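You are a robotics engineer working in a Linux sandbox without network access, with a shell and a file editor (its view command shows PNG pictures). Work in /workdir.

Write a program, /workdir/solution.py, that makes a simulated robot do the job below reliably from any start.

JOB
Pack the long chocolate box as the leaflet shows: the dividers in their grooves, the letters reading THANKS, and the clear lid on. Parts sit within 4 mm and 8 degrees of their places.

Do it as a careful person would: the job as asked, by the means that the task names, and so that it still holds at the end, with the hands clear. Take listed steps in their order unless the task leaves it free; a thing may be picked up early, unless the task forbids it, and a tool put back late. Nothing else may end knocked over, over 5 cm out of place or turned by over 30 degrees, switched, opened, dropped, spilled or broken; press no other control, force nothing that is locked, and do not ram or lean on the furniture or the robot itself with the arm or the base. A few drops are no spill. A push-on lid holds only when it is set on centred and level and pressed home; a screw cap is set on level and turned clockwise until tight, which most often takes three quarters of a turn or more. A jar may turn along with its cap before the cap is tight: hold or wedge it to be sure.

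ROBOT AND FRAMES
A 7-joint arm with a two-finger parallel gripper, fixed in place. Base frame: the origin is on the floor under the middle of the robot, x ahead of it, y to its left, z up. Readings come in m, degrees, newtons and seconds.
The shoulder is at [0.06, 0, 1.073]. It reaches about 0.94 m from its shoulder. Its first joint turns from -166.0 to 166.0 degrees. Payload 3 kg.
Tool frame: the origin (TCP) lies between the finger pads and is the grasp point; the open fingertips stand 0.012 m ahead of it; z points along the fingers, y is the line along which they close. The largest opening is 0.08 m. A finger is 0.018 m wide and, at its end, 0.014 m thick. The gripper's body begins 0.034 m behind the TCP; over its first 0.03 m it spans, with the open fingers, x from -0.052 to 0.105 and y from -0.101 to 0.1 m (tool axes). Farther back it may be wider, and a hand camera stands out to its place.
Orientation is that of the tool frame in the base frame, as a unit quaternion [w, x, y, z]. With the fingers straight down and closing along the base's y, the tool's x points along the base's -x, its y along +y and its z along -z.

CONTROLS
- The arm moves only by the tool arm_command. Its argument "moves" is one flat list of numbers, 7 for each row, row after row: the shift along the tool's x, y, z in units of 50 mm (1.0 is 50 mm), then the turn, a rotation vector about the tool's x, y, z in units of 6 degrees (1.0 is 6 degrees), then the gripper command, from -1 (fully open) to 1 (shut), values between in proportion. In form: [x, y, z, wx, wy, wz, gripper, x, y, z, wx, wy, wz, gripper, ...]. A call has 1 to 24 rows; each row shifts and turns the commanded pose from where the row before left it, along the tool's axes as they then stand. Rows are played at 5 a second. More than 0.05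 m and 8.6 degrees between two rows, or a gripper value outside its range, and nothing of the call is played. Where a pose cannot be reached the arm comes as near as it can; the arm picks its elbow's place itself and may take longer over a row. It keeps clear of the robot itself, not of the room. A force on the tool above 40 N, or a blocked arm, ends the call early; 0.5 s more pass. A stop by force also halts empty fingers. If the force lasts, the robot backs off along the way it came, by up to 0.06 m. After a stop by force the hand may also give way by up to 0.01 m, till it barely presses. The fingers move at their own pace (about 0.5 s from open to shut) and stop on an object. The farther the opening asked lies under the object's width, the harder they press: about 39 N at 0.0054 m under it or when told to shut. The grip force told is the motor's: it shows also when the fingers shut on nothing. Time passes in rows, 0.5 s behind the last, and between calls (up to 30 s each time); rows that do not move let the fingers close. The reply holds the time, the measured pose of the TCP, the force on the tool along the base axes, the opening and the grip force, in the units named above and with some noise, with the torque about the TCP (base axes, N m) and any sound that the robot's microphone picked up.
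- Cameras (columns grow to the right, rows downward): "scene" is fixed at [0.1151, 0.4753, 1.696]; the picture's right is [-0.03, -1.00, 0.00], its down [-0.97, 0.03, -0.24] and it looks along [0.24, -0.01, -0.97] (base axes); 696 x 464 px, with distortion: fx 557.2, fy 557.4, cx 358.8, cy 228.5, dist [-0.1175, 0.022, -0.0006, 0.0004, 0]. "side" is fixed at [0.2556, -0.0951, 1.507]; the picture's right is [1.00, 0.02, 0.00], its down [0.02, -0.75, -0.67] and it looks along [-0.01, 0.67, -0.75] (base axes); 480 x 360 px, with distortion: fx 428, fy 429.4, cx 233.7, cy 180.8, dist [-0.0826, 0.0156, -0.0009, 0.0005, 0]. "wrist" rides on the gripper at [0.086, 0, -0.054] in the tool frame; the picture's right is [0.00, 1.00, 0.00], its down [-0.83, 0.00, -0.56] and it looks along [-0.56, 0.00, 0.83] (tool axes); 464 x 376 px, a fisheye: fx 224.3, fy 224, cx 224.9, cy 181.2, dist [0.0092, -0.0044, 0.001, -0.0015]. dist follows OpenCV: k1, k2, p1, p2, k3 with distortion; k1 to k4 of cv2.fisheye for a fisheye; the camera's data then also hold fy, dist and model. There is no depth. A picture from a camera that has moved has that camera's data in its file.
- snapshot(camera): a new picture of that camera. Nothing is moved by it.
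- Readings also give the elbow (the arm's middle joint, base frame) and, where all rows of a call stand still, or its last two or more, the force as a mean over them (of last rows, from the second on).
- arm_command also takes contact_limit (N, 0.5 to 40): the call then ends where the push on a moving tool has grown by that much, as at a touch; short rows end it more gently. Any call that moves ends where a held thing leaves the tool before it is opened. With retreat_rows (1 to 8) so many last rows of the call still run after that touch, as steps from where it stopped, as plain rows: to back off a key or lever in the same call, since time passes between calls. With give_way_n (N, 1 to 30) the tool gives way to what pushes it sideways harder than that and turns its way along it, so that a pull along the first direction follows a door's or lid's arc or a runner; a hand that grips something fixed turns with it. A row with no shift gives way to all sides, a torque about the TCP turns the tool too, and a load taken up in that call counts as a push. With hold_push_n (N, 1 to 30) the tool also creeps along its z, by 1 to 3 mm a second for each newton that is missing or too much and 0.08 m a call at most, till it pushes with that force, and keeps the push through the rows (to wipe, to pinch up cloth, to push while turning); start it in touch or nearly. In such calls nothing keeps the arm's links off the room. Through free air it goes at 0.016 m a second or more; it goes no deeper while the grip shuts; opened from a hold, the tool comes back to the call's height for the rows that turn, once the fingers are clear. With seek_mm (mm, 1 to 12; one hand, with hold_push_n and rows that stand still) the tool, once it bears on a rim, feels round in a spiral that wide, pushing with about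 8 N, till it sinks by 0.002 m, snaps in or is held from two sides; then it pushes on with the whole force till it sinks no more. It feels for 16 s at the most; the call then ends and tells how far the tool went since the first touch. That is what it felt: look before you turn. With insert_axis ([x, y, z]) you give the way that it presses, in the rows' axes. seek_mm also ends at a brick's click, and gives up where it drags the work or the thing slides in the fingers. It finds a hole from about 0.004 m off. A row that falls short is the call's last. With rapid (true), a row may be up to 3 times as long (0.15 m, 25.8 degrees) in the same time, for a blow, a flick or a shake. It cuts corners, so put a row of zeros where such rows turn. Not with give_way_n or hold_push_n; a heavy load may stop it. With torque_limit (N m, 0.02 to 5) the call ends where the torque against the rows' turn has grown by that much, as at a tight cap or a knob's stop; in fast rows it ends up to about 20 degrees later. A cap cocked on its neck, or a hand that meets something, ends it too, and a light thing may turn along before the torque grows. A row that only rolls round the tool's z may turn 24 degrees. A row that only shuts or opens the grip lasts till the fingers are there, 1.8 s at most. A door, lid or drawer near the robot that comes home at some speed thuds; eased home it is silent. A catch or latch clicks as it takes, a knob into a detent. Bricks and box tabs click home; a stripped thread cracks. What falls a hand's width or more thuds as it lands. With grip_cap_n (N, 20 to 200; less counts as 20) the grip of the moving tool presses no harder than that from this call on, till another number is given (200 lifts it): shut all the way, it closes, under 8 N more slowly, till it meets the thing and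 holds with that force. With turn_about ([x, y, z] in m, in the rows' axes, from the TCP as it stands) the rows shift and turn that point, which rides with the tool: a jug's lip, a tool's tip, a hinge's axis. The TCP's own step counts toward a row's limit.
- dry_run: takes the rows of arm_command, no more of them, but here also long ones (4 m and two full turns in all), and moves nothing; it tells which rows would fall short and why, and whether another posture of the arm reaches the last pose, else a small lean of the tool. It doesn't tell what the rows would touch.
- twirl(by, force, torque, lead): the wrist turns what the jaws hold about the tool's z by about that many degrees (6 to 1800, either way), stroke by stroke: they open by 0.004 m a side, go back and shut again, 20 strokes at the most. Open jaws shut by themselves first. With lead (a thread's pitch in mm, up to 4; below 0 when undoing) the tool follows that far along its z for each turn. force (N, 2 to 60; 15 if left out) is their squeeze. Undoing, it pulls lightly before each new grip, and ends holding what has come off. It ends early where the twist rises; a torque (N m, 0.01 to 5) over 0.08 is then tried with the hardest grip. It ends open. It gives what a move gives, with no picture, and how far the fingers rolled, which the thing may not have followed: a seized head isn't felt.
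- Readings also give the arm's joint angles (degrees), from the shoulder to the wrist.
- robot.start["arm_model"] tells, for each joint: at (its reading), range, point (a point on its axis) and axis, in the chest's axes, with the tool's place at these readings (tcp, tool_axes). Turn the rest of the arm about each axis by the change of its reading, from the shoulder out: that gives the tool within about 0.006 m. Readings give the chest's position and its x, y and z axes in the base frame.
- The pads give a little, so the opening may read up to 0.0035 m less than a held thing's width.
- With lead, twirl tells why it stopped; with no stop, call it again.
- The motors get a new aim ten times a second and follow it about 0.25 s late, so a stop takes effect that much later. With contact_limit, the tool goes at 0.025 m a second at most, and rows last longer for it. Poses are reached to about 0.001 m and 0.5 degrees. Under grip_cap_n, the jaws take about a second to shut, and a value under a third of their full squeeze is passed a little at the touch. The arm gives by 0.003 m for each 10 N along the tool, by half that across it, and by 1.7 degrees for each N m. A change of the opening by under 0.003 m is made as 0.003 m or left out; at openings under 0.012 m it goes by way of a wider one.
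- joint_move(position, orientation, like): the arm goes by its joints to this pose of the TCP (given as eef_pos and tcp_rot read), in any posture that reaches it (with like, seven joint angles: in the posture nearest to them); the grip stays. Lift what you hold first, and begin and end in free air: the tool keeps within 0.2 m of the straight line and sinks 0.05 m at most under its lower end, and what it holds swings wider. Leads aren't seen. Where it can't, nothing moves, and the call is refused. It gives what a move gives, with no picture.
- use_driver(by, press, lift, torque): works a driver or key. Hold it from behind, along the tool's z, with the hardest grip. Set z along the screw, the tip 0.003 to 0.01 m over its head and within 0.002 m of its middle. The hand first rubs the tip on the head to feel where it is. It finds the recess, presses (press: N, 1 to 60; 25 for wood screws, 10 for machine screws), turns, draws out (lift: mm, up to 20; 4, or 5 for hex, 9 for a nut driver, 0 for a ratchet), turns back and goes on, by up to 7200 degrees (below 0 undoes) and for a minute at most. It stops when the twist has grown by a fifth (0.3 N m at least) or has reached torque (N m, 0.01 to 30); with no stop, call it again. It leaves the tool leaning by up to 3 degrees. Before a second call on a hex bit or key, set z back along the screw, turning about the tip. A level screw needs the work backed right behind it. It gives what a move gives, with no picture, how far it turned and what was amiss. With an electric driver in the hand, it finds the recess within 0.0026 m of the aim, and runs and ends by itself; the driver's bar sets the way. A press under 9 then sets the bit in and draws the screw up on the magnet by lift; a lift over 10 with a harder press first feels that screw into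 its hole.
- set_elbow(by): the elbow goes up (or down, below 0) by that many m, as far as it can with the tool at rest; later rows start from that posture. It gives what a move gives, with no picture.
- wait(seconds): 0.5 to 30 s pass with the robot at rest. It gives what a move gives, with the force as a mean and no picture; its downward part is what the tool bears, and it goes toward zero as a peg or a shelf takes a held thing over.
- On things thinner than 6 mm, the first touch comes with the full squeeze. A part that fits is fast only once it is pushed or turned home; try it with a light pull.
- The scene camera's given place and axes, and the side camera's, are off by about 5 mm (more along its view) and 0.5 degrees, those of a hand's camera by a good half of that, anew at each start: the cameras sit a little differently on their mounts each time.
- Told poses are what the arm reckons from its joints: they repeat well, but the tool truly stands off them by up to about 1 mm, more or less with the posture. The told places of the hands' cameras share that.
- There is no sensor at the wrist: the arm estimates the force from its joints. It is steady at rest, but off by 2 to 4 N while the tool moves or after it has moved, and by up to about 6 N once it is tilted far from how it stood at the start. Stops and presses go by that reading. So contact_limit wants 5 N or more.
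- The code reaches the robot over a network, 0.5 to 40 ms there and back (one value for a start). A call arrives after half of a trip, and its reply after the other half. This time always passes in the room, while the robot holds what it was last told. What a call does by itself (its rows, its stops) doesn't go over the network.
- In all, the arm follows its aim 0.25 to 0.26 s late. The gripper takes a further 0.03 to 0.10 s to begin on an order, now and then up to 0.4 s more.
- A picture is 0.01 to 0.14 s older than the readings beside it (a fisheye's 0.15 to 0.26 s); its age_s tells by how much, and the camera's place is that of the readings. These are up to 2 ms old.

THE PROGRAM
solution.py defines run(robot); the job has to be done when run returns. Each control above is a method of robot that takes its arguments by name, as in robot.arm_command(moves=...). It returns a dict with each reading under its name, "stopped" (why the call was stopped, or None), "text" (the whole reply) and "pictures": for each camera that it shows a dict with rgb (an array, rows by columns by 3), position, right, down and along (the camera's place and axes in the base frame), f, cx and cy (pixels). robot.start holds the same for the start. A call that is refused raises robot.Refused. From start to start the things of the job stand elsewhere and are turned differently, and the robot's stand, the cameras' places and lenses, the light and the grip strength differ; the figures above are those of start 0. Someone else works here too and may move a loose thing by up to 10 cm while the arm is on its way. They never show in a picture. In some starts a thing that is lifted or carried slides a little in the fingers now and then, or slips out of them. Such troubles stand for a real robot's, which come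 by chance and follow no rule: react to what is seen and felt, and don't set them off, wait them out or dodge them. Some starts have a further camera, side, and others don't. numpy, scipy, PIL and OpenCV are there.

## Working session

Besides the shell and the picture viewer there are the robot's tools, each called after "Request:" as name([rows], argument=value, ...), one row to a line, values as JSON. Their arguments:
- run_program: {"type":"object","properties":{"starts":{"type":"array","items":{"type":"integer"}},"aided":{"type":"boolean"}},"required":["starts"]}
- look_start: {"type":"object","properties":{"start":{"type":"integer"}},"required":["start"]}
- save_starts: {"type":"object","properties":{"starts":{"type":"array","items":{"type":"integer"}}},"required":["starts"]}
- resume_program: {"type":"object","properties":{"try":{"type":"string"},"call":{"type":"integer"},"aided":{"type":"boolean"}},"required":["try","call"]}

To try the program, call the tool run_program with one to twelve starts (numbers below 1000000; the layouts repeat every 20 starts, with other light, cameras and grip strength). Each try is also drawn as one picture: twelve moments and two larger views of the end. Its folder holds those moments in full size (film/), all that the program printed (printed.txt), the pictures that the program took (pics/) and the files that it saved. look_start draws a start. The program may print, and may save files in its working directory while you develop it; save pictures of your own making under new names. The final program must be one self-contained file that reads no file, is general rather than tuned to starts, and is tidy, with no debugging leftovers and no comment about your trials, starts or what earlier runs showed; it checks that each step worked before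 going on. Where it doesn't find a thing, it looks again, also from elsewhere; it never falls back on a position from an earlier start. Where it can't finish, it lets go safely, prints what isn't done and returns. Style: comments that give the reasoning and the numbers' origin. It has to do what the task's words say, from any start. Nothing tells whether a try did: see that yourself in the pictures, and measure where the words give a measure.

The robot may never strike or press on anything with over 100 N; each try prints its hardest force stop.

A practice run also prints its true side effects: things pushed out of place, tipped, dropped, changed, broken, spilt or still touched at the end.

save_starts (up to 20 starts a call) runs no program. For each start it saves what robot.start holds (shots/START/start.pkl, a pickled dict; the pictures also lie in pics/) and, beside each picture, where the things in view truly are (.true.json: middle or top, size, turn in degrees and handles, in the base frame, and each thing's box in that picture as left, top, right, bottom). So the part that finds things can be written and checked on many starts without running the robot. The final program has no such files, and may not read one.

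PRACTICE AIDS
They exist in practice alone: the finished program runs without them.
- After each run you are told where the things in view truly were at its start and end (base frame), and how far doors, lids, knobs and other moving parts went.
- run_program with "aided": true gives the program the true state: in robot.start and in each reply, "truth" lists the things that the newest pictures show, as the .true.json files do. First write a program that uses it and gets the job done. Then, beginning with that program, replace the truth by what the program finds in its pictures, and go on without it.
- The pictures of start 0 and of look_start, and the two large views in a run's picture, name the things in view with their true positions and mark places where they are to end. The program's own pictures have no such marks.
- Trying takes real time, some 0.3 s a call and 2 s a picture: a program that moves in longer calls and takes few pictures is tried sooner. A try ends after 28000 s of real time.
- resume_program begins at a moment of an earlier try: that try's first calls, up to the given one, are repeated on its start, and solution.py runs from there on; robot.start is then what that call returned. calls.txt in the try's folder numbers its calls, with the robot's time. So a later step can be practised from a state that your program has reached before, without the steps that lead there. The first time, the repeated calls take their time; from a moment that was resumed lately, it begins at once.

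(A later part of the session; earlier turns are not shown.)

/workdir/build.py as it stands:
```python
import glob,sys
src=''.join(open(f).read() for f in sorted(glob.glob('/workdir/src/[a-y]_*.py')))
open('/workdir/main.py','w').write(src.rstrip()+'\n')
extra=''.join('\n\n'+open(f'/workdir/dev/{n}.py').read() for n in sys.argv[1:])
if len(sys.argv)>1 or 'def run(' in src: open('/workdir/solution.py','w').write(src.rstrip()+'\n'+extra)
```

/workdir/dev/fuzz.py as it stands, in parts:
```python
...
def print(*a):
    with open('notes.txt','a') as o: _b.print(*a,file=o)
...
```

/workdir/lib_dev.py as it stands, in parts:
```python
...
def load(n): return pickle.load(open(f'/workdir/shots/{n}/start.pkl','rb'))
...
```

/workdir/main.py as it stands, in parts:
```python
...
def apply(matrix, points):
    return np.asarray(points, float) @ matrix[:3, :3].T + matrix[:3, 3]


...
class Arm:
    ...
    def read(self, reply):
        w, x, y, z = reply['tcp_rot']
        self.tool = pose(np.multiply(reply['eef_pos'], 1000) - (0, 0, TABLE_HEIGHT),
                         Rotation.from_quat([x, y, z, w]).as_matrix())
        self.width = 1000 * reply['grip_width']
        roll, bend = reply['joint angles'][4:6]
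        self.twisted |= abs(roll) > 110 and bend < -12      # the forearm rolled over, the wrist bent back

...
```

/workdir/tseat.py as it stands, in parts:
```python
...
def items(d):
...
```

```bash
cd /workdir && cat > solution.py <<'E'
import numpy as np
from scipy.spatial.transform import Rotation as R
G=1-50/40
def row(x=0,y=0,z=0,w=(0,0,0)): return [float(v) for v in (x/50,y/50,z/50,*np.divide(w,6),G)]
def rot(r):
    w,x,y,z=r['tcp_rot']; return R.from_quat([x,y,z,w])
def lid(robot):
    t=robot.snapshot(camera='wrist')['truth']
    if isinstance(t,dict): t=t.get('things',t.get('wrist',t))
    for e in t:
        if 'lid' in str(e.get('name','')): return np.array(e['middle'])
def run(robot):
    r=robot.start; p0=np.array(r['eef_pos']); A=rot(r); rng=np.random.default_rng(1)
    p0[2]=0.7668
    def zig(a,n,ax): return sum((row(**{ax:a*(-1)**i*(1 if i in(0,n-1) else 2)},z=6/n) for i in range(n)),[])
    P=row(z=6/11)*11
    V=dict(plain=(P,(0,0,0)),zig=(zig(1.2,11,'y'),(0,0,0)),pitch3=(P,(0,-3,0)),yaw2=(P,(0,0,2)))
    out={k:'' for k in V}; l0=None
    for rep in range(24):
        r=robot.arm_command(moves=row(z=-8)+row())
        try:
            l=lid(robot); l0=l if l0 is None else l0; off=l-l0; off[2]=0
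        except Exception as e:
            off=np.zeros(3)
            if rep==0: print('no truth',repr(e),str(robot.snapshot(camera='wrist').get('truth'))[:300])
        for name,(m,w) in V.items():
            r=robot.arm_command(moves=row(z=-10)+row()); B=rot(r)
            d=B.inv().apply(p0+off+rng.uniform(-.0005,.0005,3)-r['eef_pos'])*1000/4
            dw=(B.inv()*A*R.from_rotvec(w,degrees=True)).as_rotvec(degrees=True)/4
            robot.arm_command(moves=row(*d,dw)*4+row(),contact_limit=9)
            r=robot.arm_command(moves=m+row(),contact_limit=18,grip_cap_n=20); s=r['stopped'] or ''
            out[name]+='F' if 'passed' in s else 'c' if s else '.'
    for k in out: print(k,out[k])
    print(off)
    robot.arm_command(moves=row(z=-15)+row())
E
```

```text
(no output)
```

Request:
resume_program(try="084_start558", call=452, aided=true)

```text
start 558: the program ran to its end; ended at 1078 s after 338 calls; force stops 1, the hardest at 40 N; side effects: none; picture: runs/088_start558/film.png
truly, at the start (base frame, m): long chocolate box middle [0.331, 0.426, 0.729], turned -160.0 degrees; card divider middle [0.135, 0.627, 0.743], turned -33.0 degrees; card divider middle [0.155, 0.657, 0.743], turned -33.0 degrees; card divider middle [0.175, 0.688, 0.743], turned -33.0 degrees; card divider middle [0.194, 0.718, 0.743], turned -33.0 degrees; card divider middle [0.214, 0.748, 0.743], turned -33.0 degrees; pink letter chocolate middle [0.253, 0.291, 0.732], turned -20.0 degrees; yellow letter chocolate middle [0.63, 0.448, 0.732], turned 160.0 degrees; green letter chocolate middle [0.368, 0.217, 0.732], turned -112.0 degrees; blue letter chocolate middle [0.191, 0.46, 0.732], turned 106.0 degrees; orange letter chocolate middle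 [0.593, 0.409, 0.732], turned -129.0 degrees; purple letter chocolate middle [0.476, 0.231, 0.737], turned -44.0 degrees; clear chocolate box lid middle [0.407, 0.576, 0.736], turned -45.0 degrees; divider rack middle [0.175, 0.688, 0.729], turned -33.0 degrees; setting board middle [0.467, 0.332, 0.724], turned -45.0 degrees; chocolate leaflet middle [0.503, 0.686, 0.853], turned -47.0 degrees
truly, at the end (base frame, m): long chocolate box middle [0.33, 0.428, 0.729], turned -159.0 degrees; card divider middle [0.263, 0.403, 0.737], turned -69.0 degrees; card divider middle [0.297, 0.416, 0.737], turned -69.0 degrees; card divider middle [0.33, 0.428, 0.737], turned -69.0 degrees; card divider middle [0.363, 0.442, 0.737], turned -69.0 degrees; card divider middle [0.397, 0.454, 0.737], turned -69.0 degrees; pink letter chocolate middle [0.248, 0.397, 0.736], turned 21.0 degrees; yellow letter chocolate middle [0.281, 0.41, 0.736], turned 21.0 degrees; green letter chocolate middle [0.314, 0.422, 0.736], turned 21.0 degrees; blue letter chocolate middle [0.347, 0.434, 0.736], turned 20.0 degrees; orange letter chocolate middle [0.38, 0.447, 0.736], turned 21.0 degrees; purple letter chocolate middle [0.412, 0.46, 0.736], turned 21.0 degrees; clear chocolate box lid middle [0.421, 0.593, 0.736], turned -45.0 degrees; chocolate leaflet middle [0.503, 0.686, 0.853], turned -47.0 degrees; setting board middle [0.467, 0.332, 0.724], turned -45.0 degrees; divider rack middle [0.175, 0.687, 0.729], turned -33.0 degrees
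no truth KeyError('middle') [{'name': 'long chocolate box', 'centre': [0.33, 0.428, 0.729], 'size': [0.231, 0.059, 0.018], 'yaw': -159.0, 'tilt': 0, 'foot_top_z': [0.72, 0.738]}, {'name': 'card divider', 'centre': [0.263, 0.403, 0.737], 'size': [0.038, 0.002, 0.026], 'yaw': -69.0, 'tilt': 0, 'foot_top_z': [0.724, 0.75]}, {'nam
plain ........................
zig .F......................
pitch3 ........................
yaw2 ........................
[0. 0. 0.]
```

```bash
cd /workdir && python - <<'E'
s=open('solution.py').read()
s=s.replace("e['middle']","e['centre']")
s=s.replace("V=dict(plain=(P,(0,0,0)),zig=(zig(1.2,11,'y'),(0,0,0)),pitch3=(P,(0,-3,0)),yaw2=(P,(0,0,2)))","V=dict(plain=(P,(0,0,0),0),off6=(P,(0,0,0),6),pitch4=(P,(0,-4,0),0))")
s=s.replace("for name,(m,w) in","for name,(m,w,o) in").replace("p0+off+","p0+off+o*np.array([-.0007,-.0007,0])+").replace("range(24)","range(36)")
s=s.replace("    for rep in range(36):\n","    for rep in range(36):\n        if np.linalg.norm(globals().get('OFF',0))>.016: break\n").replace("off[2]=0","off[2]=0; globals()['OFF']=off")
open('solution.py','w').write(s)
E
```

```text
(no output)
```

Request:
resume_program(try="084_start558", call=452, aided=true)

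```text
start 558: the program ran to its end; ended at 1051 s after 331 calls; force stops 1, the hardest at 40 N; side effects: none; picture: runs/089_start558/film.png
truly, at the start (base frame, m): long chocolate box middle [0.331, 0.426, 0.729], turned -160.0 degrees; card divider middle [0.135, 0.627, 0.743], turned -33.0 degrees; card divider middle [0.155, 0.657, 0.743], turned -33.0 degrees; card divider middle [0.175, 0.688, 0.743], turned -33.0 degrees; card divider middle [0.194, 0.718, 0.743], turned -33.0 degrees; card divider middle [0.214, 0.748, 0.743], turned -33.0 degrees; pink letter chocolate middle [0.253, 0.291, 0.732], turned -20.0 degrees; yellow letter chocolate middle [0.63, 0.448, 0.732], turned 160.0 degrees; green letter chocolate middle [0.368, 0.217, 0.732], turned -112.0 degrees; blue letter chocolate middle [0.191, 0.46, 0.732], turned 106.0 degrees; orange letter chocolate middle [0.593, 0.409, 0.732], turned -129.0 degrees; purple letter chocolate middle [0.476, 0.231, 0.737], turned -44.0 degrees; clear chocolate box lid middle [0.407, 0.576, 0.736], turned -45.0 degrees; divider rack middle [0.175, 0.688, 0.729], turned -33.0 degrees; setting board middle [0.467, 0.332, 0.724], turned -45.0 degrees; chocolate leaflet middle [0.503, 0.686, 0.853], turned -47.0 degrees
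truly, at the end (base frame, m): long chocolate box middle [0.33, 0.428, 0.729], turned -159.0 degrees; card divider middle [0.263, 0.403, 0.737], turned -69.0 degrees; card divider middle [0.297, 0.416, 0.737], turned -69.0 degrees; card divider middle [0.33, 0.428, 0.737], turned -69.0 degrees; card divider middle [0.363, 0.442, 0.737], turned -69.0 degrees; card divider middle [0.397, 0.454, 0.737], turned -69.0 degrees; pink letter chocolate middle [0.248, 0.397, 0.736], turned 21.0 degrees; yellow letter chocolate middle [0.281, 0.41, 0.736], turned 21.0 degrees; green letter chocolate middle [0.314, 0.422, 0.736], turned 21.0 degrees; blue letter chocolate middle [0.347, 0.434, 0.736], turned 20.0 degrees; orange letter chocolate middle [0.38, 0.447, 0.736], turned 21.0 degrees; purple letter chocolate middle [0.412, 0.46, 0.736], turned 21.0 degrees; clear chocolate box lid middle [0.417, 0.591, 0.736], turned -45.0 degrees; chocolate leaflet middle [0.503, 0.686, 0.853], turned -47.0 degrees; divider rack middle [0.175, 0.687, 0.729], turned -33.0 degrees; setting board middle [0.467, 0.332, 0.724], turned -45.0 degrees
plain .........F....................
off6 ..............................
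pitch4 ..............................
[0.01  0.014 0.   ]
```

```bash
cd /workdir && python build.py && cmp solution.py runs/084_start558/solution.py && echo identical; grep -n -i "half turn\|upside\|either way\|'HNS'\|symmetr" solution.py; grep -n "open(\|pickle\|truth\|imwrite" solution.py; sed -n '2440,2497p' solution.py
```

```text
identical
343:    picture along each normal, out to `reach` pixels either way."""
530:TWO_WAY = 'HNS'         # these read the same when turned half round
1332:    """Of the two ways round of a symmetric part, the one that is turned most like a given pose."""
                self.put_back()
            self.make_room(trouble.name)
            if trouble.name in WORD:
                self.free_letter(trouble.name)
        elif name == 'divider' and span(name, self.hold) < 2 * CARD[2] - 5:
            self.jolted = True      # held by its faces, it can be taken anew without being let go
        elif not name and isinstance(trouble, NoWay) and self.arm.tool[2, 3] > ABOVE_ALL - 10:
            self.arm.untwist()      # up there, nothing but its posture hinders it
        else:
            if name:
                self.put_back()
            if self.table and not self.lid_astray:
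                self.survey()       # something may have been pushed into the way

    def attempt(self, action, *arguments):
        """Begin a step again after each trouble, a few times; returns whether it was done."""
        last = None
        for _ in range(10):
            try:
                if last:
                    self.recover(last)
                action(*arguments)
                return True
            except (Trouble, ValueError, cv2.error) as trouble:     # the latter two: a fit with nothing to fit
                print(f'Trouble: {trouble}.')
                last = trouble
        self.let_go()
        return False

    def let_go(self):
        with suppress(Trouble):
            if self.held and self.arm.width > EMPTY:
                self.put_back()
        with suppress(Trouble):
            self.release(self.arm.width + 12)

    def pack(self):
        """Each stage has to be complete before the next; returns what is not done."""
        if not self.attempt(self.survey):
            return ['anything, since the parts were not found']
        divided = all(self.attempt(self.place_divider, index) for index in range(5))
        undone = [f'divider {i + 1}' for i in range(5) if i not in self.grooves]
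        if self.rack_home and not self.attempt(self.draw, 'rack', *self.rack_home):
            undone.append('the rack back where it stood')
        # A letter that is hemmed in by others gets a second turn.
        for letter in 2 * WORD if divided else ():
            if letter not in self.cells:
                self.attempt(self.place_letter, letter)
        undone += [f'the letter {letter}' for letter in WORD if letter not in self.cells]
        if len(self.cells) < len(WORD) or not self.attempt(self.place_lid):
            undone.append('the lid')
        return undone + [f'the check of {label}' for label in sorted(self.doubts)]


def run(robot):
    undone = Packer(robot).pack()
    print(f'Not done: {", ".join(undone)}.' if undone else 'The box is packed.')
```

Request:
run_program(starts=[566,567,568,569,570,571,572,574], aided=false)

```text
start 566: the program ran to its end; ended at 513 s after 417 calls; force stops 0; side effects: none; picture: runs/090_start566/film.png
truly, at the start (base frame, m): long chocolate box middle [0.535, 0.12, 0.729], turned -90.0 degrees; card divider middle [0.437, 0.369, 0.743], turned -81.0 degrees; card divider middle [0.473, 0.375, 0.743], turned -81.0 degrees; card divider middle [0.509, 0.38, 0.743], turned -81.0 degrees; card divider middle [0.544, 0.385, 0.743], turned -81.0 degrees; card divider middle [0.58, 0.391, 0.743], turned -81.0 degrees; pink letter chocolate middle [0.368, -0.004, 0.732], turned -161.0 degrees; yellow letter chocolate middle [0.4, 0.124, 0.732], turned 81.0 degrees; green letter chocolate middle [0.664, -0.18, 0.736], turned -97.0 degrees; blue letter chocolate middle [0.388, 0.252, 0.732], turned -28.0 degrees; orange letter chocolate middle [0.508, -0.177, 0.735], turned 179.0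 degrees; purple letter chocolate middle [0.456, 0.064, 0.732], turned -81.0 degrees; clear chocolate box lid middle [0.633, 0.149, 0.736], turned -76.0 degrees; setting board middle [0.576, -0.088, 0.724], turned -97.0 degrees; sealed wafer carton middle [0.6, -0.467, 0.791], turned -105.0 degrees
truly, at the end (base frame, m): long chocolate box middle [0.537, 0.118, 0.729], turned -90.0 degrees; card divider middle [0.537, 0.189, 0.737], turned 180.0 degrees; card divider middle [0.537, 0.153, 0.737], turned 180.0 degrees; card divider middle [0.537, 0.082, 0.737], turned 180.0 degrees; card divider middle [0.537, 0.046, 0.737], turned 180.0 degrees; pink letter chocolate middle [0.537, 0.207, 0.736], turned -91.0 degrees; yellow letter chocolate middle [0.537, 0.171, 0.736], turned 90.0 degrees; green letter chocolate middle [0.536, 0.137, 0.736], turned -90.0 degrees; blue letter chocolate middle [0.537, 0.101, 0.736], turned -90.0 degrees; orange letter chocolate middle [0.537, 0.065, 0.736], turned -90.0 degrees; purple letter chocolate middle [0.537, 0.029, 0.736], turned -90.0 degrees; clear chocolate box lid middle [0.536, 0.118, 0.74], turned -90.0 degrees; setting board middle [0.576, -0.088, 0.724], turned -97.0 degrees; divider rack middle [0.508, 0.38, 0.729], turned -81.0 degrees; chocolate leaflet middle [0.799, 0.12, 0.853], turned -90.0 degrees
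truly, parts that move: top small-parts cabinet drawer slides from 0 (shut) to 315 (open) mm: 0 at the start, 0 to 0 on the way, 0 at the end
Trouble: the H did not go in.
The box is packed.

start 567: the program ran to its end; ended at 521 s after 416 calls; force stops 0; side effects: none; picture: runs/090_start567/film.png
truly, at the start (base frame, m): long chocolate box middle [0.355, 0.545, 0.729], turned -58.0 degrees; card divider middle [0.183, 0.682, 0.743], turned -58.0 degrees; card divider middle [0.213, 0.701, 0.743], turned -58.0 degrees; card divider middle [0.243, 0.72, 0.743], turned -58.0 degrees; card divider middle [0.274, 0.739, 0.743], turned -58.0 degrees; card divider middle [0.304, 0.759, 0.743], turned -58.0 degrees; pink letter chocolate middle [0.225, 0.43, 0.732], turned -144.0 degrees; yellow letter chocolate middle [0.535, 0.49, 0.732], turned 102.0 degrees; green letter chocolate middle [0.339, 0.428, 0.732], turned -175.0 degrees; blue letter chocolate middle [0.528, 0.334, 0.74], turned -166.0 degrees; orange letter chocolate middle [0.219, 0.518, 0.732], turned 149.0 degrees; purple letter chocolate middle [0.301, 0.385, 0.732], turned 110.0 degrees; clear chocolate box lid middle [0.434, 0.622, 0.736], turned -45.0 degrees; setting board middle [0.469, 0.322, 0.724], turned -40.0 degrees
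truly, at the end (base frame, m): long chocolate box middle [0.356, 0.546, 0.729], turned -59.0 degrees; card divider middle [0.32, 0.608, 0.737], turned -149.0 degrees; card divider middle [0.339, 0.577, 0.737], turned -149.0 degrees; card divider middle [0.357, 0.546, 0.737], turned -149.0 degrees; card divider middle [0.374, 0.516, 0.737], turned -149.0 degrees; card divider middle [0.393, 0.485, 0.737], turned -149.0 degrees; pink letter chocolate middle [0.31, 0.622, 0.736], turned -59.0 degrees; yellow letter chocolate middle [0.328, 0.592, 0.736], turned 121.0 degrees; green letter chocolate middle [0.347, 0.561, 0.736], turned -59.0 degrees; blue letter chocolate middle [0.365, 0.532, 0.736], turned -59.0 degrees; orange letter chocolate middle [0.384, 0.501, 0.736], turned -59.0 degrees; purple letter chocolate middle [0.402, 0.471, 0.736], turned 120.0 degrees; clear chocolate box lid middle [0.356, 0.547, 0.74], turned -59.0 degrees; divider rack middle [0.242, 0.719, 0.729], turned -58.0 degrees; setting board middle [0.469, 0.322, 0.724], turned -40.0 degrees; chocolate leaflet middle [0.548, 0.721, 0.853], turned -45.0 degrees
truly, parts that move: top small-parts cabinet drawer slides from 0 (shut) to 315 (open) mm: 0 at the start, 0 to 0 on the way, 0 at the end
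The box is packed.

start 568: the program ran to its end; ended at 521 s after 426 calls; force stops 0; side effects: none; picture: runs/090_start568/film.png
truly, at the start (base frame, m): long chocolate box middle [0.735, 0.12, 0.729], turned -90.0 degrees; card divider middle [0.686, 0.36, 0.743], turned -100.0 degrees; card divider middle [0.722, 0.354, 0.743], turned -100.0 degrees; card divider middle [0.757, 0.347, 0.743], turned -100.0 degrees; card divider middle [0.793, 0.341, 0.743], turned -100.0 degrees; card divider middle [0.828, 0.335, 0.743], turned -100.0 degrees; pink letter chocolate middle [0.594, 0.125, 0.732], turned -167.0 degrees; yellow letter chocolate middle [0.658, 0.018, 0.732], turned -141.0 degrees; green letter chocolate middle [0.656, 0.158, 0.732], turned 71.0 degrees; blue letter chocolate middle [0.63, -0.107, 0.736], turned 114.0 degrees; orange letter chocolate middle [0.55, -0.025, 0.732], turned 123.0 degrees; purple letter chocolate middle [0.627, 0.216, 0.732], turned 113.0 degrees; clear chocolate box lid middle [0.812, 0.152, 0.736], turned -88.0 degrees
truly, at the end (base frame, m): long chocolate box middle [0.737, 0.119, 0.729], turned -90.0 degrees; card divider middle [0.737, 0.19, 0.737], turned 180.0 degrees; card divider middle [0.737, 0.154, 0.737], turned 180.0 degrees; card divider middle [0.737, 0.083, 0.737], turned -180.0 degrees; card divider middle [0.736, 0.047, 0.737], turned 180.0 degrees; pink letter chocolate middle [0.737, 0.207, 0.736], turned -90.0 degrees; yellow letter chocolate middle [0.737, 0.171, 0.736], turned -90.0 degrees; green letter chocolate middle [0.737, 0.136, 0.736], turned -90.0 degrees; blue letter chocolate middle [0.737, 0.1, 0.736], turned 90.0 degrees; orange letter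 chocolate middle [0.737, 0.064, 0.736], turned -91.0 degrees; purple letter chocolate middle [0.736, 0.03, 0.736], turned 90.0 degrees; clear chocolate box lid middle [0.737, 0.119, 0.74], turned -90.0 degrees; setting board middle [0.749, -0.097, 0.724], turned -87.0 degrees; divider rack middle [0.755, 0.349, 0.729], turned -100.0 degrees; chocolate leaflet middle [0.986, 0.181, 0.853], turned -91.0 degrees
Trouble: the N is not to be seen.
The box is packed.

start 569: the program ran to its end; ended at 678 s after 549 calls; force stops 0; side effects: none; picture: runs/090_start569/film.png
truly, at the start (base frame, m): long chocolate box middle [0.254, 0.562, 0.729], turned -51.0 degrees; card divider middle [0.021, 0.622, 0.743], turned -61.0 degrees; card divider middle [0.052, 0.639, 0.743], turned -61.0 degrees; card divider middle [0.084, 0.656, 0.743], turned -61.0 degrees; card divider middle [0.115, 0.674, 0.743], turned -61.0 degrees; card divider middle [0.147, 0.691, 0.743], turned -61.0 degrees; pink letter chocolate middle [0.631, 0.562, 0.732], turned 58.0 degrees; yellow letter chocolate middle [0.15, 0.459, 0.732], turned -134.0 degrees; green letter chocolate middle [0.484, 0.472, 0.74], turned 132.0 degrees; blue letter chocolate middle [0.277, 0.319, 0.732], turned 69.0 degrees; orange letter chocolate middle [0.231, 0.389, 0.732], turned 27.0 degrees; purple letter chocolate middle [0.441, 0.443, 0.74], turned 95.0 degrees; clear chocolate box lid middle [0.315, 0.629, 0.736], turned -40.0 degrees; divider rack middle [0.084, 0.656, 0.729], turned -61.0 degrees; chocolate leaflet middle [0.406, 0.767, 0.853], turned -49.0 degrees
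truly, at the end (base frame, m): long chocolate box middle [0.259, 0.564, 0.729], turned -51.0 degrees; card divider middle [0.214, 0.618, 0.737], turned -140.0 degrees; card divider middle [0.236, 0.591, 0.737], turned -140.0 degrees; card divider middle [0.259, 0.564, 0.737], turned -140.0 degrees; card divider middle [0.282, 0.536, 0.737], turned -140.0 degrees; card divider middle [0.305, 0.509, 0.737], turned -140.0 degrees; pink letter chocolate middle [0.202, 0.633, 0.736], turned -50.0 degrees; yellow letter chocolate middle [0.226, 0.604, 0.736], turned -50.0 degrees; green letter chocolate middle [0.248, 0.576, 0.736], turned -50.0 degrees; blue letter chocolate middle [0.271, 0.55, 0.736], turned 130.0 degrees; orange letter chocolate middle [0.293, 0.523, 0.736], turned -50.0 degrees; purple letter chocolate middle [0.316, 0.496, 0.736], turned 129.0 degrees; clear chocolate box lid middle [0.258, 0.564, 0.74], turned -51.0 degrees; divider rack middle [0.084, 0.657, 0.729], turned -61.0 degrees; chocolate leaflet middle [0.406, 0.767, 0.853], turned -49.0 degrees; setting board middle [0.452, 0.378, 0.724], turned -52.0 degrees
truly, parts that move: top small-parts cabinet drawer slides from 0 (shut) to 315 (open) mm: 0 at the start, 0 to 0 on the way, 0 at the end
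Trouble: the lid is not to be seen.
Trouble: the lid is not to be seen.
Trouble: the lid is not to be seen.
Trouble: the lid is not to be seen.
Trouble: the lid is not to be seen.
The box is packed.

start 570: the program ran to its end; ended at 441 s after 359 calls; force stops 0; side effects: none; picture: runs/090_start570/film.png
truly, at the start (base frame, m): long chocolate box middle [0.343, 0.461, 0.729], turned 138.0 degrees; card divider middle [0.195, 0.625, 0.743], turned -51.0 degrees; card divider middle [0.223, 0.647, 0.743], turned -51.0 degrees; card divider middle [0.251, 0.67, 0.743], turned -51.0 degrees; card divider middle [0.279, 0.693, 0.743], turned -51.0 degrees; card divider middle [0.306, 0.715, 0.743], turned -51.0 degrees; pink letter chocolate middle [0.616, 0.371, 0.74], turned 111.0 degrees; yellow letter chocolate middle [0.359, 0.315, 0.732], turned -71.0 degrees; green letter chocolate middle [0.541, 0.43, 0.74], turned 53.0 degrees; blue letter chocolate middle [0.45, 0.24, 0.732], turned -27.0 degrees; orange letter chocolate middle [0.513, 0.36, 0.74], turned 16.0 degrees; purple letter chocolate middle [0.294, 0.361, 0.732], turned -76.0 degrees; clear chocolate box lid middle [0.432, 0.567, 0.736], turned -37.0 degrees; setting board middle [0.546, 0.349, 0.724], turned -42.0 degrees
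truly, at the end (base frame, m): long chocolate box middle [0.344, 0.46, 0.729], turned 137.0 degrees; card divider middle [0.291, 0.508, 0.737], turned -133.0 degrees; card divider middle [0.318, 0.484, 0.737], turned -133.0 degrees; card divider middle [0.344, 0.46, 0.737], turned -133.0 degrees; card divider middle [0.37, 0.436, 0.737], turned -133.0 degrees; card divider middle [0.397, 0.411, 0.737], turned -133.0 degrees; pink letter chocolate middle [0.279, 0.52, 0.736], turned -42.0 degrees; yellow letter chocolate middle [0.305, 0.496, 0.736], turned -42.0 degrees; green letter chocolate middle [0.331, 0.471, 0.736], turned -43.0 degrees; blue letter chocolate middle [0.358, 0.447, 0.736], turned -43.0 degrees; orange letter chocolate middle [0.383, 0.424, 0.736], turned -43.0 degrees; purple letter chocolate middle [0.41, 0.399, 0.736], turned -43.0 degrees; clear chocolate box lid middle [0.343, 0.46, 0.74], turned -43.0 degrees; setting board middle [0.546, 0.349, 0.724], turned -42.0 degrees; divider rack middle [0.248, 0.668, 0.729], turned -51.0 degrees; chocolate leaflet middle [0.592, 0.671, 0.853], turned -46.0 degrees
The box is packed.

start 571: the program ran to its end; ended at 463 s after 379 calls; force stops 0; side effects: none; picture: runs/090_start571/film.png
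truly, at the start (base frame, m): long chocolate box middle [0.29, 0.528, 0.729], turned -44.0 degrees; card divider middle [0.059, 0.622, 0.743], turned -43.0 degrees; card divider middle [0.084, 0.649, 0.743], turned -43.0 degrees; card divider middle [0.108, 0.675, 0.743], turned -43.0 degrees; card divider middle [0.133, 0.701, 0.743], turned -43.0 degrees; card divider middle [0.158, 0.727, 0.743], turned -43.0 degrees; pink letter chocolate middle [0.5, 0.456, 0.74], turned -106.0 degrees; yellow letter chocolate middle [0.331, 0.333, 0.736], turned 139.0 degrees; green letter chocolate middle [0.276, 0.369, 0.732], turned -172.0 degrees; blue letter chocolate middle [0.13, 0.488, 0.732], turned 33.0 degrees; orange letter chocolate middle [0.519, 0.385, 0.74], turned 117.0 degrees; purple letter chocolate middle [0.182, 0.413, 0.732], turned 10.0 degrees; clear chocolate box lid middle [0.325, 0.624, 0.736], turned -42.0 degrees; divider rack middle [0.108, 0.675, 0.729], turned -43.0 degrees
truly, at the end (base frame, m): long chocolate box middle [0.294, 0.527, 0.729], turned -44.0 degrees; card divider middle [0.242, 0.577, 0.737], turned -134.0 degrees; card divider middle [0.268, 0.552, 0.737], turned -134.0 degrees; card divider middle [0.319, 0.503, 0.737], turned -134.0 degrees; card divider middle [0.345, 0.478, 0.737], turned -134.0 degrees; pink letter chocolate middle [0.23, 0.588, 0.736], turned -44.0 degrees; yellow letter chocolate middle [0.256, 0.564, 0.736], turned 136.0 degrees; green letter chocolate middle [0.28, 0.539, 0.736], turned -44.0 degrees; blue letter chocolate middle [0.306, 0.515, 0.736], turned -43.0 degrees; orange letter chocolate middle [0.332, 0.49, 0.736], turned -44.0 degrees; purple letter chocolate middle [0.358, 0.465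, 0.736], turned -43.0 degrees; clear chocolate box lid middle [0.293, 0.527, 0.74], turned -44.0 degrees; setting board middle [0.449, 0.373, 0.724], turned -51.0 degrees; divider rack middle [0.107, 0.673, 0.729], turned -43.0 degrees; chocolate leaflet middle [0.402, 0.782, 0.853], turned -44.0 degrees
truly, parts that move: top small-parts cabinet drawer slides from 0 (shut) to 315 (open) mm: 0 at the start, 0 to 0 on the way, 0 at the end
The box is packed.

start 572: the program ran to its end; ended at 548 s after 438 calls; force stops 0; side effects: none; picture: runs/090_start572/film.png
truly, at the start (base frame, m): long chocolate box middle [0.074, 0.728, 0.729], turned 55.0 degrees; card divider middle [0.17, 0.562, 0.743], turned -50.0 degrees; card divider middle [0.198, 0.585, 0.743], turned -50.0 degrees; card divider middle [0.225, 0.608, 0.743], turned -50.0 degrees; card divider middle [0.253, 0.631, 0.743], turned -50.0 degrees; card divider middle [0.281, 0.654, 0.743], turned -50.0 degrees; pink letter chocolate middle [0.385, 0.306, 0.737], turned 157.0 degrees; yellow letter chocolate middle [0.4, 0.242, 0.732], turned -116.0 degrees; green letter chocolate middle [0.649, 0.467, 0.732], turned -34.0 degrees; blue letter chocolate middle [0.406, 0.398, 0.732], turned -84.0 degrees; orange letter chocolate middle [0.31, 0.55, 0.732], turned -122.0 degrees; purple letter chocolate middle [0.361, 0.438, 0.732], turned -47.0 degrees; clear chocolate box lid middle [0.442, 0.612, 0.736], turned -45.0 degrees; divider rack middle [0.225, 0.608, 0.729], turned -50.0 degrees; setting board middle [0.497, 0.355, 0.724], turned -47.0 degrees
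truly, at the end (base frame, m): long chocolate box middle [0.077, 0.73, 0.729], turned 53.0 degrees; card divider middle [0.12, 0.787, 0.737], turned -37.0 degrees; card divider middle [0.099, 0.759, 0.737], turned -37.0 degrees; card divider middle [0.077, 0.73, 0.737], turned -37.0 degrees; card divider middle [0.056, 0.701, 0.737], turned -37.0 degrees; card divider middle [0.035, 0.673, 0.737], turned -36.0 degrees; pink letter chocolate middle [0.13, 0.802, 0.736], turned -127.0 degrees; yellow letter chocolate middle [0.109, 0.772, 0.736], turned -127.0 degrees; green letter chocolate middle [0.088, 0.744, 0.736], turned -127.0 degrees; blue letter chocolate middle [0.067, 0.716, 0.736], turned -127.0 degrees; orange letter chocolate middle [0.045, 0.687, 0.736], turned -127.0 degrees; purple letter chocolate middle [0.024, 0.659, 0.736], turned 53.0 degrees; clear chocolate box lid middle [0.077, 0.729, 0.74], turned 53.0 degrees; divider rack middle [0.227, 0.609, 0.729], turned -50.0 degrees; peach wrapping sheet middle [-0.279, 0.562, 0.62], its own corners [[-0.456, 0.562, 0.62], [-0.279, 0.385, 0.62], [-0.103, 0.562, 0.62], [-0.279, 0.739, 0.62]], 100% lying open
truly, parts that move: top small-parts cabinet drawer slides from 0 (shut) to 315 (open) mm: 0 at the start, 0 to 0 on the way, 0 at the end
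Trouble: the leaflet is not to be seen.
The box is packed.

start 574: the program ran to its end; ended at 521 s after 411 calls; force stops 0; side effects: none; picture: runs/090_start574/film.png
truly, at the start (base frame, m): long chocolate box middle [0.32, 0.639, 0.729], turned 123.0 degrees; card divider middle [0.103, 0.727, 0.743], turned -57.0 degrees; card divider middle [0.133, 0.747, 0.743], turned -57.0 degrees; card divider middle [0.163, 0.767, 0.743], turned -57.0 degrees; card divider middle [0.193, 0.786, 0.743], turned -57.0 degrees; card divider middle [0.223, 0.806, 0.743], turned -57.0 degrees; pink letter chocolate middle [0.611, 0.508, 0.732], turned 105.0 degrees; yellow letter chocolate middle [0.192, 0.58, 0.732], turned 107.0 degrees; green letter chocolate middle [0.39, 0.399, 0.739], turned -14.0 degrees; blue letter chocolate middle [0.25, 0.484, 0.732], turned -56.0 degrees; orange letter chocolate middle [0.304, 0.422, 0.732], turned -168.0 degrees; purple letter chocolate middle [0.475, 0.561, 0.732], turned -2.0 degrees; clear chocolate box lid middle [0.428, 0.698, 0.736], turned -46.0 degrees
truly, at the end (base frame, m): long chocolate box middle [0.322, 0.638, 0.729], turned 123.0 degrees; card divider middle [0.283, 0.697, 0.737], turned -146.0 degrees; card divider middle [0.303, 0.668, 0.737], turned -147.0 degrees; card divider middle [0.322, 0.638, 0.737], turned -146.0 degrees; card divider middle [0.342, 0.608, 0.737], turned -146.0 degrees; card divider middle [0.362, 0.578, 0.737], turned -146.0 degrees; pink letter chocolate middle [0.274, 0.712, 0.736], turned -56.0 degrees; yellow letter chocolate middle [0.293, 0.683, 0.736], turned 124.0 degrees; green letter chocolate middle [0.313, 0.652, 0.736], turned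 -55.0 degrees; blue letter chocolate middle [0.331, 0.624, 0.736], turned -56.0 degrees; orange letter chocolate middle [0.351, 0.593, 0.736], turned -56.0 degrees; purple letter chocolate middle [0.372, 0.563, 0.736], turned -56.0 degrees; clear chocolate box lid middle [0.321, 0.638, 0.74], turned -56.0 degrees; divider rack middle [0.163, 0.767, 0.729], turned -56.0 degrees; setting board middle [0.502, 0.439, 0.724], turned -45.0 degrees; chocolate leaflet middle [0.51, 0.82, 0.853], turned -44.0 degrees
truly, parts that move: top small-parts cabinet drawer slides from 0 (shut) to 315 (open) mm: 0 at the start, 0 to 0 on the way, 0 at the end
The box is packed.
```

```bash
cd /workdir && cat > gr.py <<'E'
import cv2,glob,numpy as np,os
def W(run): return sorted(glob.glob(f'/workdir/runs/{run}/pics/*_wrist.png'))
def g(fs,out,cols=4,k=1):
    ims=[]
    for f in fs:
        im=cv2.imread(f); im=cv2.resize(im,(int(464*k),int(376*k)),interpolation=cv2.INTER_AREA if k<1 else cv2.INTER_CUBIC); cv2.putText(im,f.split('start')[1][:3]+':'+os.path.basename(f)[:3],(4,16),0,.5,(0,255,255),1); ims.append(im)
    while len(ims)%cols: ims.append(np.zeros_like(ims[0]))
    cv2.imwrite(out,np.vstack([np.hstack(ims[i:i+cols]) for i in range(0,len(ims),cols)]))
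E
python - <<'E'
from gr import *
R=['090_start566','090_start568','090_start571']
g([W(r)[-3] for r in R]+[W(r)[-1] for r in R],'v/a.png',3,1)
g(W('090_start569')[-48:],'v/b.png',8,.52)
E
sed -n '1448,1556p;1652,1661p' solution.py; grep -n "def fetch_lid" -A32 solution.py
```

```text
    def survey(self, wide=False):
        """Find everything from high up."""
        safe = CARRY_HEIGHT if 'leaflet' in self.parts else ABOVE_ALL
        self.arm.move(raised(self.arm.tool, max(safe - self.arm.tool[2, 3], 0)))
        towards = azimuth(self.centre)
        radius = np.clip(np.linalg.norm(self.centre - SHOULDER[:2]) - 30, 380, 600)
        spots = [(170, 0), (0, 0), (-170, 0)] + wide * [(-330, 60), (-110, 120), (110, 120), (330, 60)]
        views = [self.look_from(from_polar(radius - back - more, towards + swing, ABOVE_ALL, 180 - swing, 15, 0)
                                for more in (0, 60)) for aside, back in spots for swing in [np.degrees(aside / radius)]]
        if self.mount is MOUNT:
            self.calibrate(views)
        chart = self.chart_of(views)
        for name in ('box', 'rack', 'lid', *WORD):
            if name != self.held and name not in self.cells:
                self.find(name, chart)

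    def chart_of(self, views):
        """The chart of the whole table. The hand mustn't come down before the leaflet is known."""
        chart = Chart(views, self.centre)
        leaflet = find_leaflet(chart)
        self.parts['leaflet'] = self.parts['leaflet'] if leaflet is None else leaflet
        chart.hide(self.blocks('leaflet')[:1])
        self.table = Table(chart)
        return chart

    def find(self, name, chart):
        """Look a part up on a chart; returns whether it is there."""
        taken = np.zeros(chart.xy.shape[:2], bool)
        for other, x, y in (('box', 122, 38), ('rack', 38, 98)):
            if name not in (other, 'box') and other in self.parts:
                taken |= chart.covered(self.parts[other], x, y)
        if name == 'S' and 'lid' in self.parts:     # from afar, the ribbon blurs to its colour
            taken |= chart.covered(self.parts['lid'], 18, 36)
        if name in WORD:
            return self.find_letter(name, chart, taken)
        finder = dict(box=find_box, rack=find_rack, lid=find_lid)[name]
        where = finder(chart, taken | (self.table.overhang(chart.xy) > 60))
        if where is not None:
            where[2, 3] = LID[2] * (name == 'lid')      # from afar, heights are off by some mm
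            # The slots and cells keep their numbers; at first, the word is to read from the side
            # that the leaflet is read from.
            self.parts[name] = nearest_way(where, self.parts.get(name, self.parts['leaflet']))
        return where is not None

    def find_letter(self, letter, chart, taken):
        """On the table or, after a fall, on the box or the rack. A place that has been a false alarm
        is only tried again when there is no better one."""
        def alarms(place):
            return sum(name == letter and distance(place, other) < 25 for name, other in self.alarms)

        on_table = self.table.overhang(chart.xy) < 15
        places = [flat(*spot, 0, 15) for spot in letter_patches(chart, letter, on_table & ~taken)]
        for view in chart.views:
            view.be_picky(letter)
        places += [flat(*spot, 0, 27) for spot in letter_patches(chart, letter, taken)]
        if places:
            self.parts[letter] = min(places, key=alarms)
        return any(not alarms(place) for place in places)

    def aloft(self, where):
        """Whether a letter lies on the box or the rack."""
        return min(block.gap((*where[:2, 3], 3)) for block in self.blocks('box', 'rack')) < 8

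    def search(self, name):
        """Look for a part around where it was, and failing that on the whole table."""
        if name in self.parts and self.mount is not MOUNT:
            point = self.parts[name][:3, 3]
            with suppress(NoWay):
                views = [self.look_from(self.viewpoints(point, 270, (15, 0, 35), spins))
                         for spins in ((210, 180, 250, 290), (150, 180, 110))]
                chart = Chart(views, point[:2])
                chart.hide(self.blocks('leaflet')[:1])
                if self.find(name, chart):
                    return
        self.survey(wide=True)

    def calibrate(self, views):
        """Find the camera's true place on the hand: seen with the hand turned and tipped in
        different ways, the box has to stay where it is."""
        self.find('box', self.chart_of(views))
        box, views = self.parts['box'], list(views)
        for reach, pitches, spins in ((230, (25, 12, 0), (180, 200, 160)), (190, (0, 25), (110, 130, 150)),
                                      (190, (0, 25), (200, 180, 220)), (190, (25, 0), (290, 260, 230))):
            with suppress(NoWay):
                views.append(self.look_from(self.viewpoints(box[:3, 3], reach, pitches, spins)))
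        for _ in range(3):      # with a better mount, a view that was fitted to the wrong edges comes right
            fits = [fit_lengthwise(BOX, view, box, (4, 4, 3, 0.5, 0.5, 1), self.blocks('leaflet')) for view in views]
            good = [(view, where) for view, (where, share) in zip(views, fits) if share > 0.55]
            if len(good) < 5:
                raise Missing('box')
            mount, box = fit_mount(BOX, *zip(*good), flat(*box[:2, 3], heading_of(box)))
            for view in views:
                view.mount = mount
        self.mount, self.parts['box'] = mount, box

    def refit(self, name, view):
        """Measure the box, the rack or the lid again; it has to be about where it was."""
        last, others = self.parts[name], self.others(name, 'lid')
        if name == 'lid':
            where, share = fit_lid(view, flat(*last[:2, 3], heading_of(last), LID[2]), (2, 3, 0.7, 0.3, 0.3, 2), others)
        else:                   # what it holds hides some of its edges, and goes along with it
            model = copy.copy(BOX if name == 'box' else RACK)
            model.blocks = [block.moved(inv(last)) for block in self.blocks(name)]
            where, share = fit_lengthwise(model, view, flat(*last[:2, 3], heading_of(last)), STEADY, others)
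        if share < 0.58:
            raise Missing(name)
        self.parts[name] = levelled(where)
        return self.parts[name]

    def measure_lid(self):
        """The lid's full pose, however it has fallen."""
        near = self.parts['lid'][:3, 3]
        clues = [LidClues(view) for view in islice(self.close_views(near), 4)]
        lid, score = best_of(improve(clues, lid_guesses(clues, near))) if clues else (None, 0)
        if score < 0.1:         # its ribbon alone gives 0.2, other violet things about 0
            raise Missing('lid')
        self.parts['lid'] = lid
        return lid

2322:    def fetch_lid(self):
2323-        if self.plan_lid(self.parts['lid']) is None:
2324-            self.free_lid()
2325-        hold = self.plan_lid(self.parts['lid'])
2326-        if hold is None:
2327-            raise Cramped('lid')
2328-        self.arm.set_opening(60)
2329-        lid = self.refit('lid', self.look_over(self.parts['lid'] @ hold))
2330-        self.pick('lid', lid, hold)
2331-        self.lift()
2332-
2333-    def plan_roll(self, lid):
2334-        """For a lid on its back or side: the arc on which the fingertips, pressed onto an upper edge,
2335-        roll it onto its next face; or None. It topples at 68 degrees from its back, 41 from its side."""
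2336-        width, radius = np.abs(resting_face(lid)[:3, 1:3].T) @ LID * (1, 2) - (0, 1.5)
2337-        angles = np.radians(np.linspace(0, 72 if tilt_of(lid) > 135 else 47, 9))
2338-        for pitch, side, spin in product((0, -10, -17), (90, -90), (0, 180)):
2339-            edge = flat(*lid[:2, 3], heading_of(lid) + side) @ shift(width)
2340-            hand = turn(z=spin) @ DOWN @ turn(y=pitch) @ shift(z=-12)
2341-            arc = [edge @ shift(2 + radius * np.sin(angle), 0, radius * np.cos(angle)) for angle in angles]
2342-            way = [point @ hand for point in (*arc, arc[-1] @ shift(12))]
2343-            if (edge[:3, 0] @ lid[:3, 2] < 0.5 and self.table.bare_share(edge @ shift(20), 18, LID[0]) > 0.8
2344-                    and all(self.feasible(tool, 50, 'lid') for tool in way)):
2345-                return way
2346-        return None
2347-
2348-    def plan_lid_shift(self, lid):
2349-        """A hold on a fallen lid, with the hand aslant if need be; the grip that the pads make of
2350-        it; and a pose to set it down in, where there is most room."""
2351-        face = resting_face(lid)
2352-        top, strips = np.abs(face[:3, 2]) @ LID, self.table.open_strips(85, 45)
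2353-        for lean, pitch, spin in product((0, 10, -10, 20, -20, 30, -30), (0, 10, -10), (0, 180)):
2354-            square = face @ turn(z=spin) @ from_above(top, 16, pitch)
```

View /workdir/v/a.png

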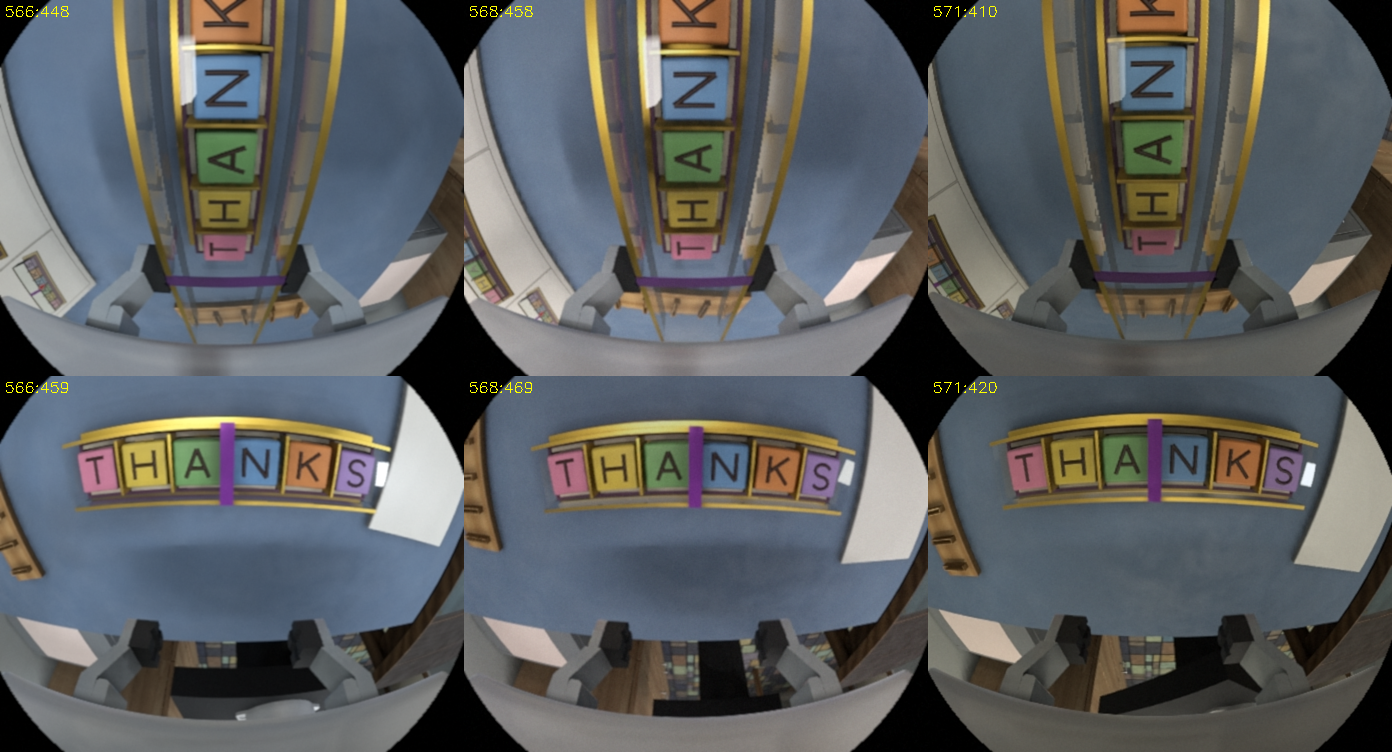

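View /workdir/v/b.png

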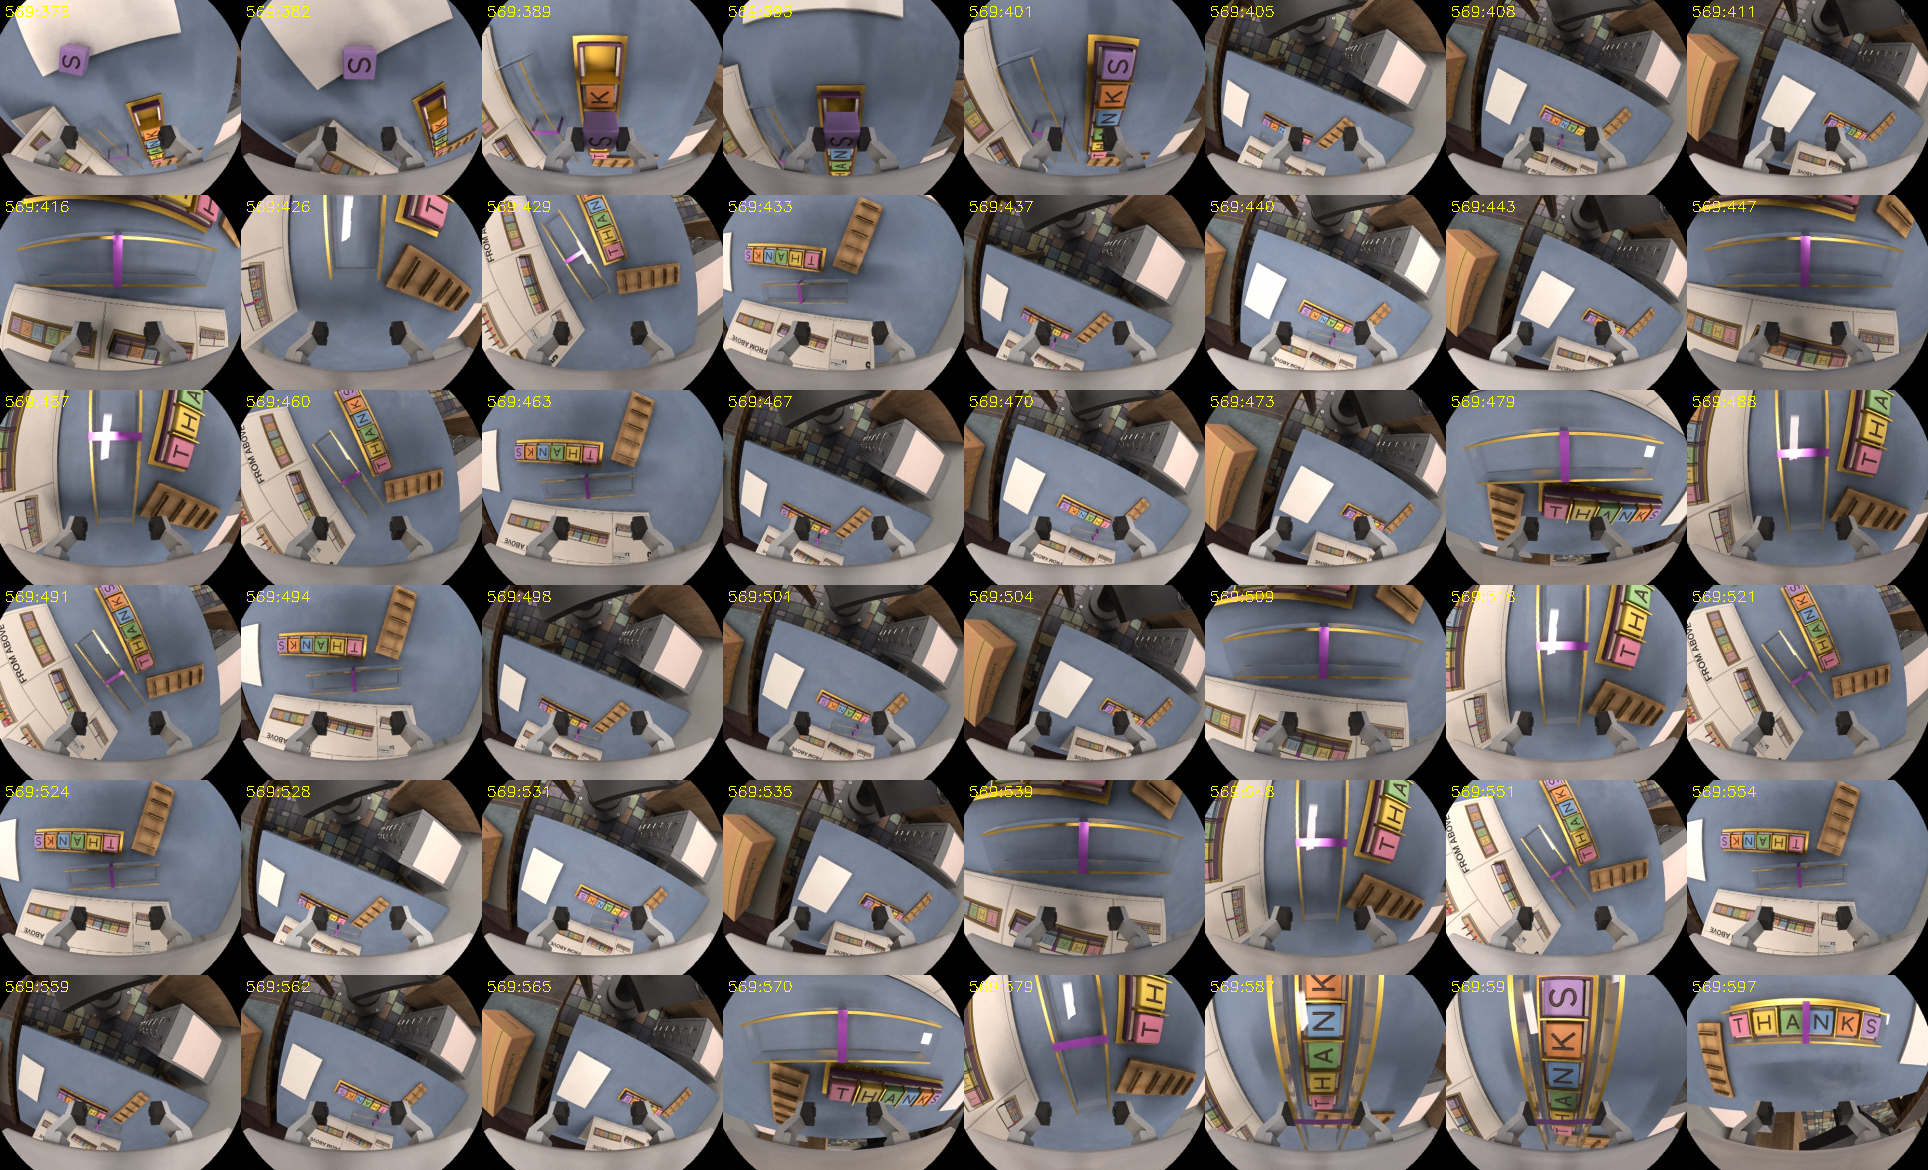

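```bash
cd /workdir && python - <<'E'
from gr import *
import json
fs=W('090_start569'); calls=[l.split() for l in open('runs/090_start569/calls.txt')]
snaps=[int(c[0]) for c in calls if c[3]=='snapshot']
print(len(fs),len(snaps))
m=dict(zip([os.path.basename(f)[:3] for f in fs][::-1],snaps[::-1]))
for k in ('416','426','447','457','479','488','509','518','539','548','570','579'):
    j=json.load(open(f'runs/090_start569/pics/{k}_wrist.json')) if os.path.exists(f'runs/090_start569/pics/{k}_wrist.json') else {}
    print(k,m[k],j.get('position'))
print([' '.join(c) for c in calls[m['416']-1:m['426']]])
print(m['401'])
E
```

```text
118 117
416 375 [0.2916, 0.6021, 0.8479]
426 385 [0.2271, 0.7032, 0.8484]
447 405 [0.2493, 0.6411, 0.8485]
457 414 [0.256, 0.6801, 0.8621]
479 435 [0.2819, 0.709, 0.8491]
488 444 [0.2651, 0.6747, 0.862]
509 464 [0.2304, 0.6566, 0.8464]
518 473 [0.2604, 0.6784, 0.8622]
539 493 [0.2277, 0.6588, 0.847]
548 502 [0.2574, 0.6809, 0.862]
570 523 [0.2666, 0.7155, 0.8483]
579 532 [0.2667, 0.6602, 0.8478]
['375 451.0 s snapshot', '376 452.4 s arm_command', '377 454.1 s arm_command', '378 456.3 s arm_command', '379 461.6 s arm_command', '380 465.9 s arm_command', '381 467.1 s arm_command', '382 468.2 s arm_command', '383 468.2 s dry_run', '384 471.9 s arm_command', '385 471.9 s snapshot']
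361
```

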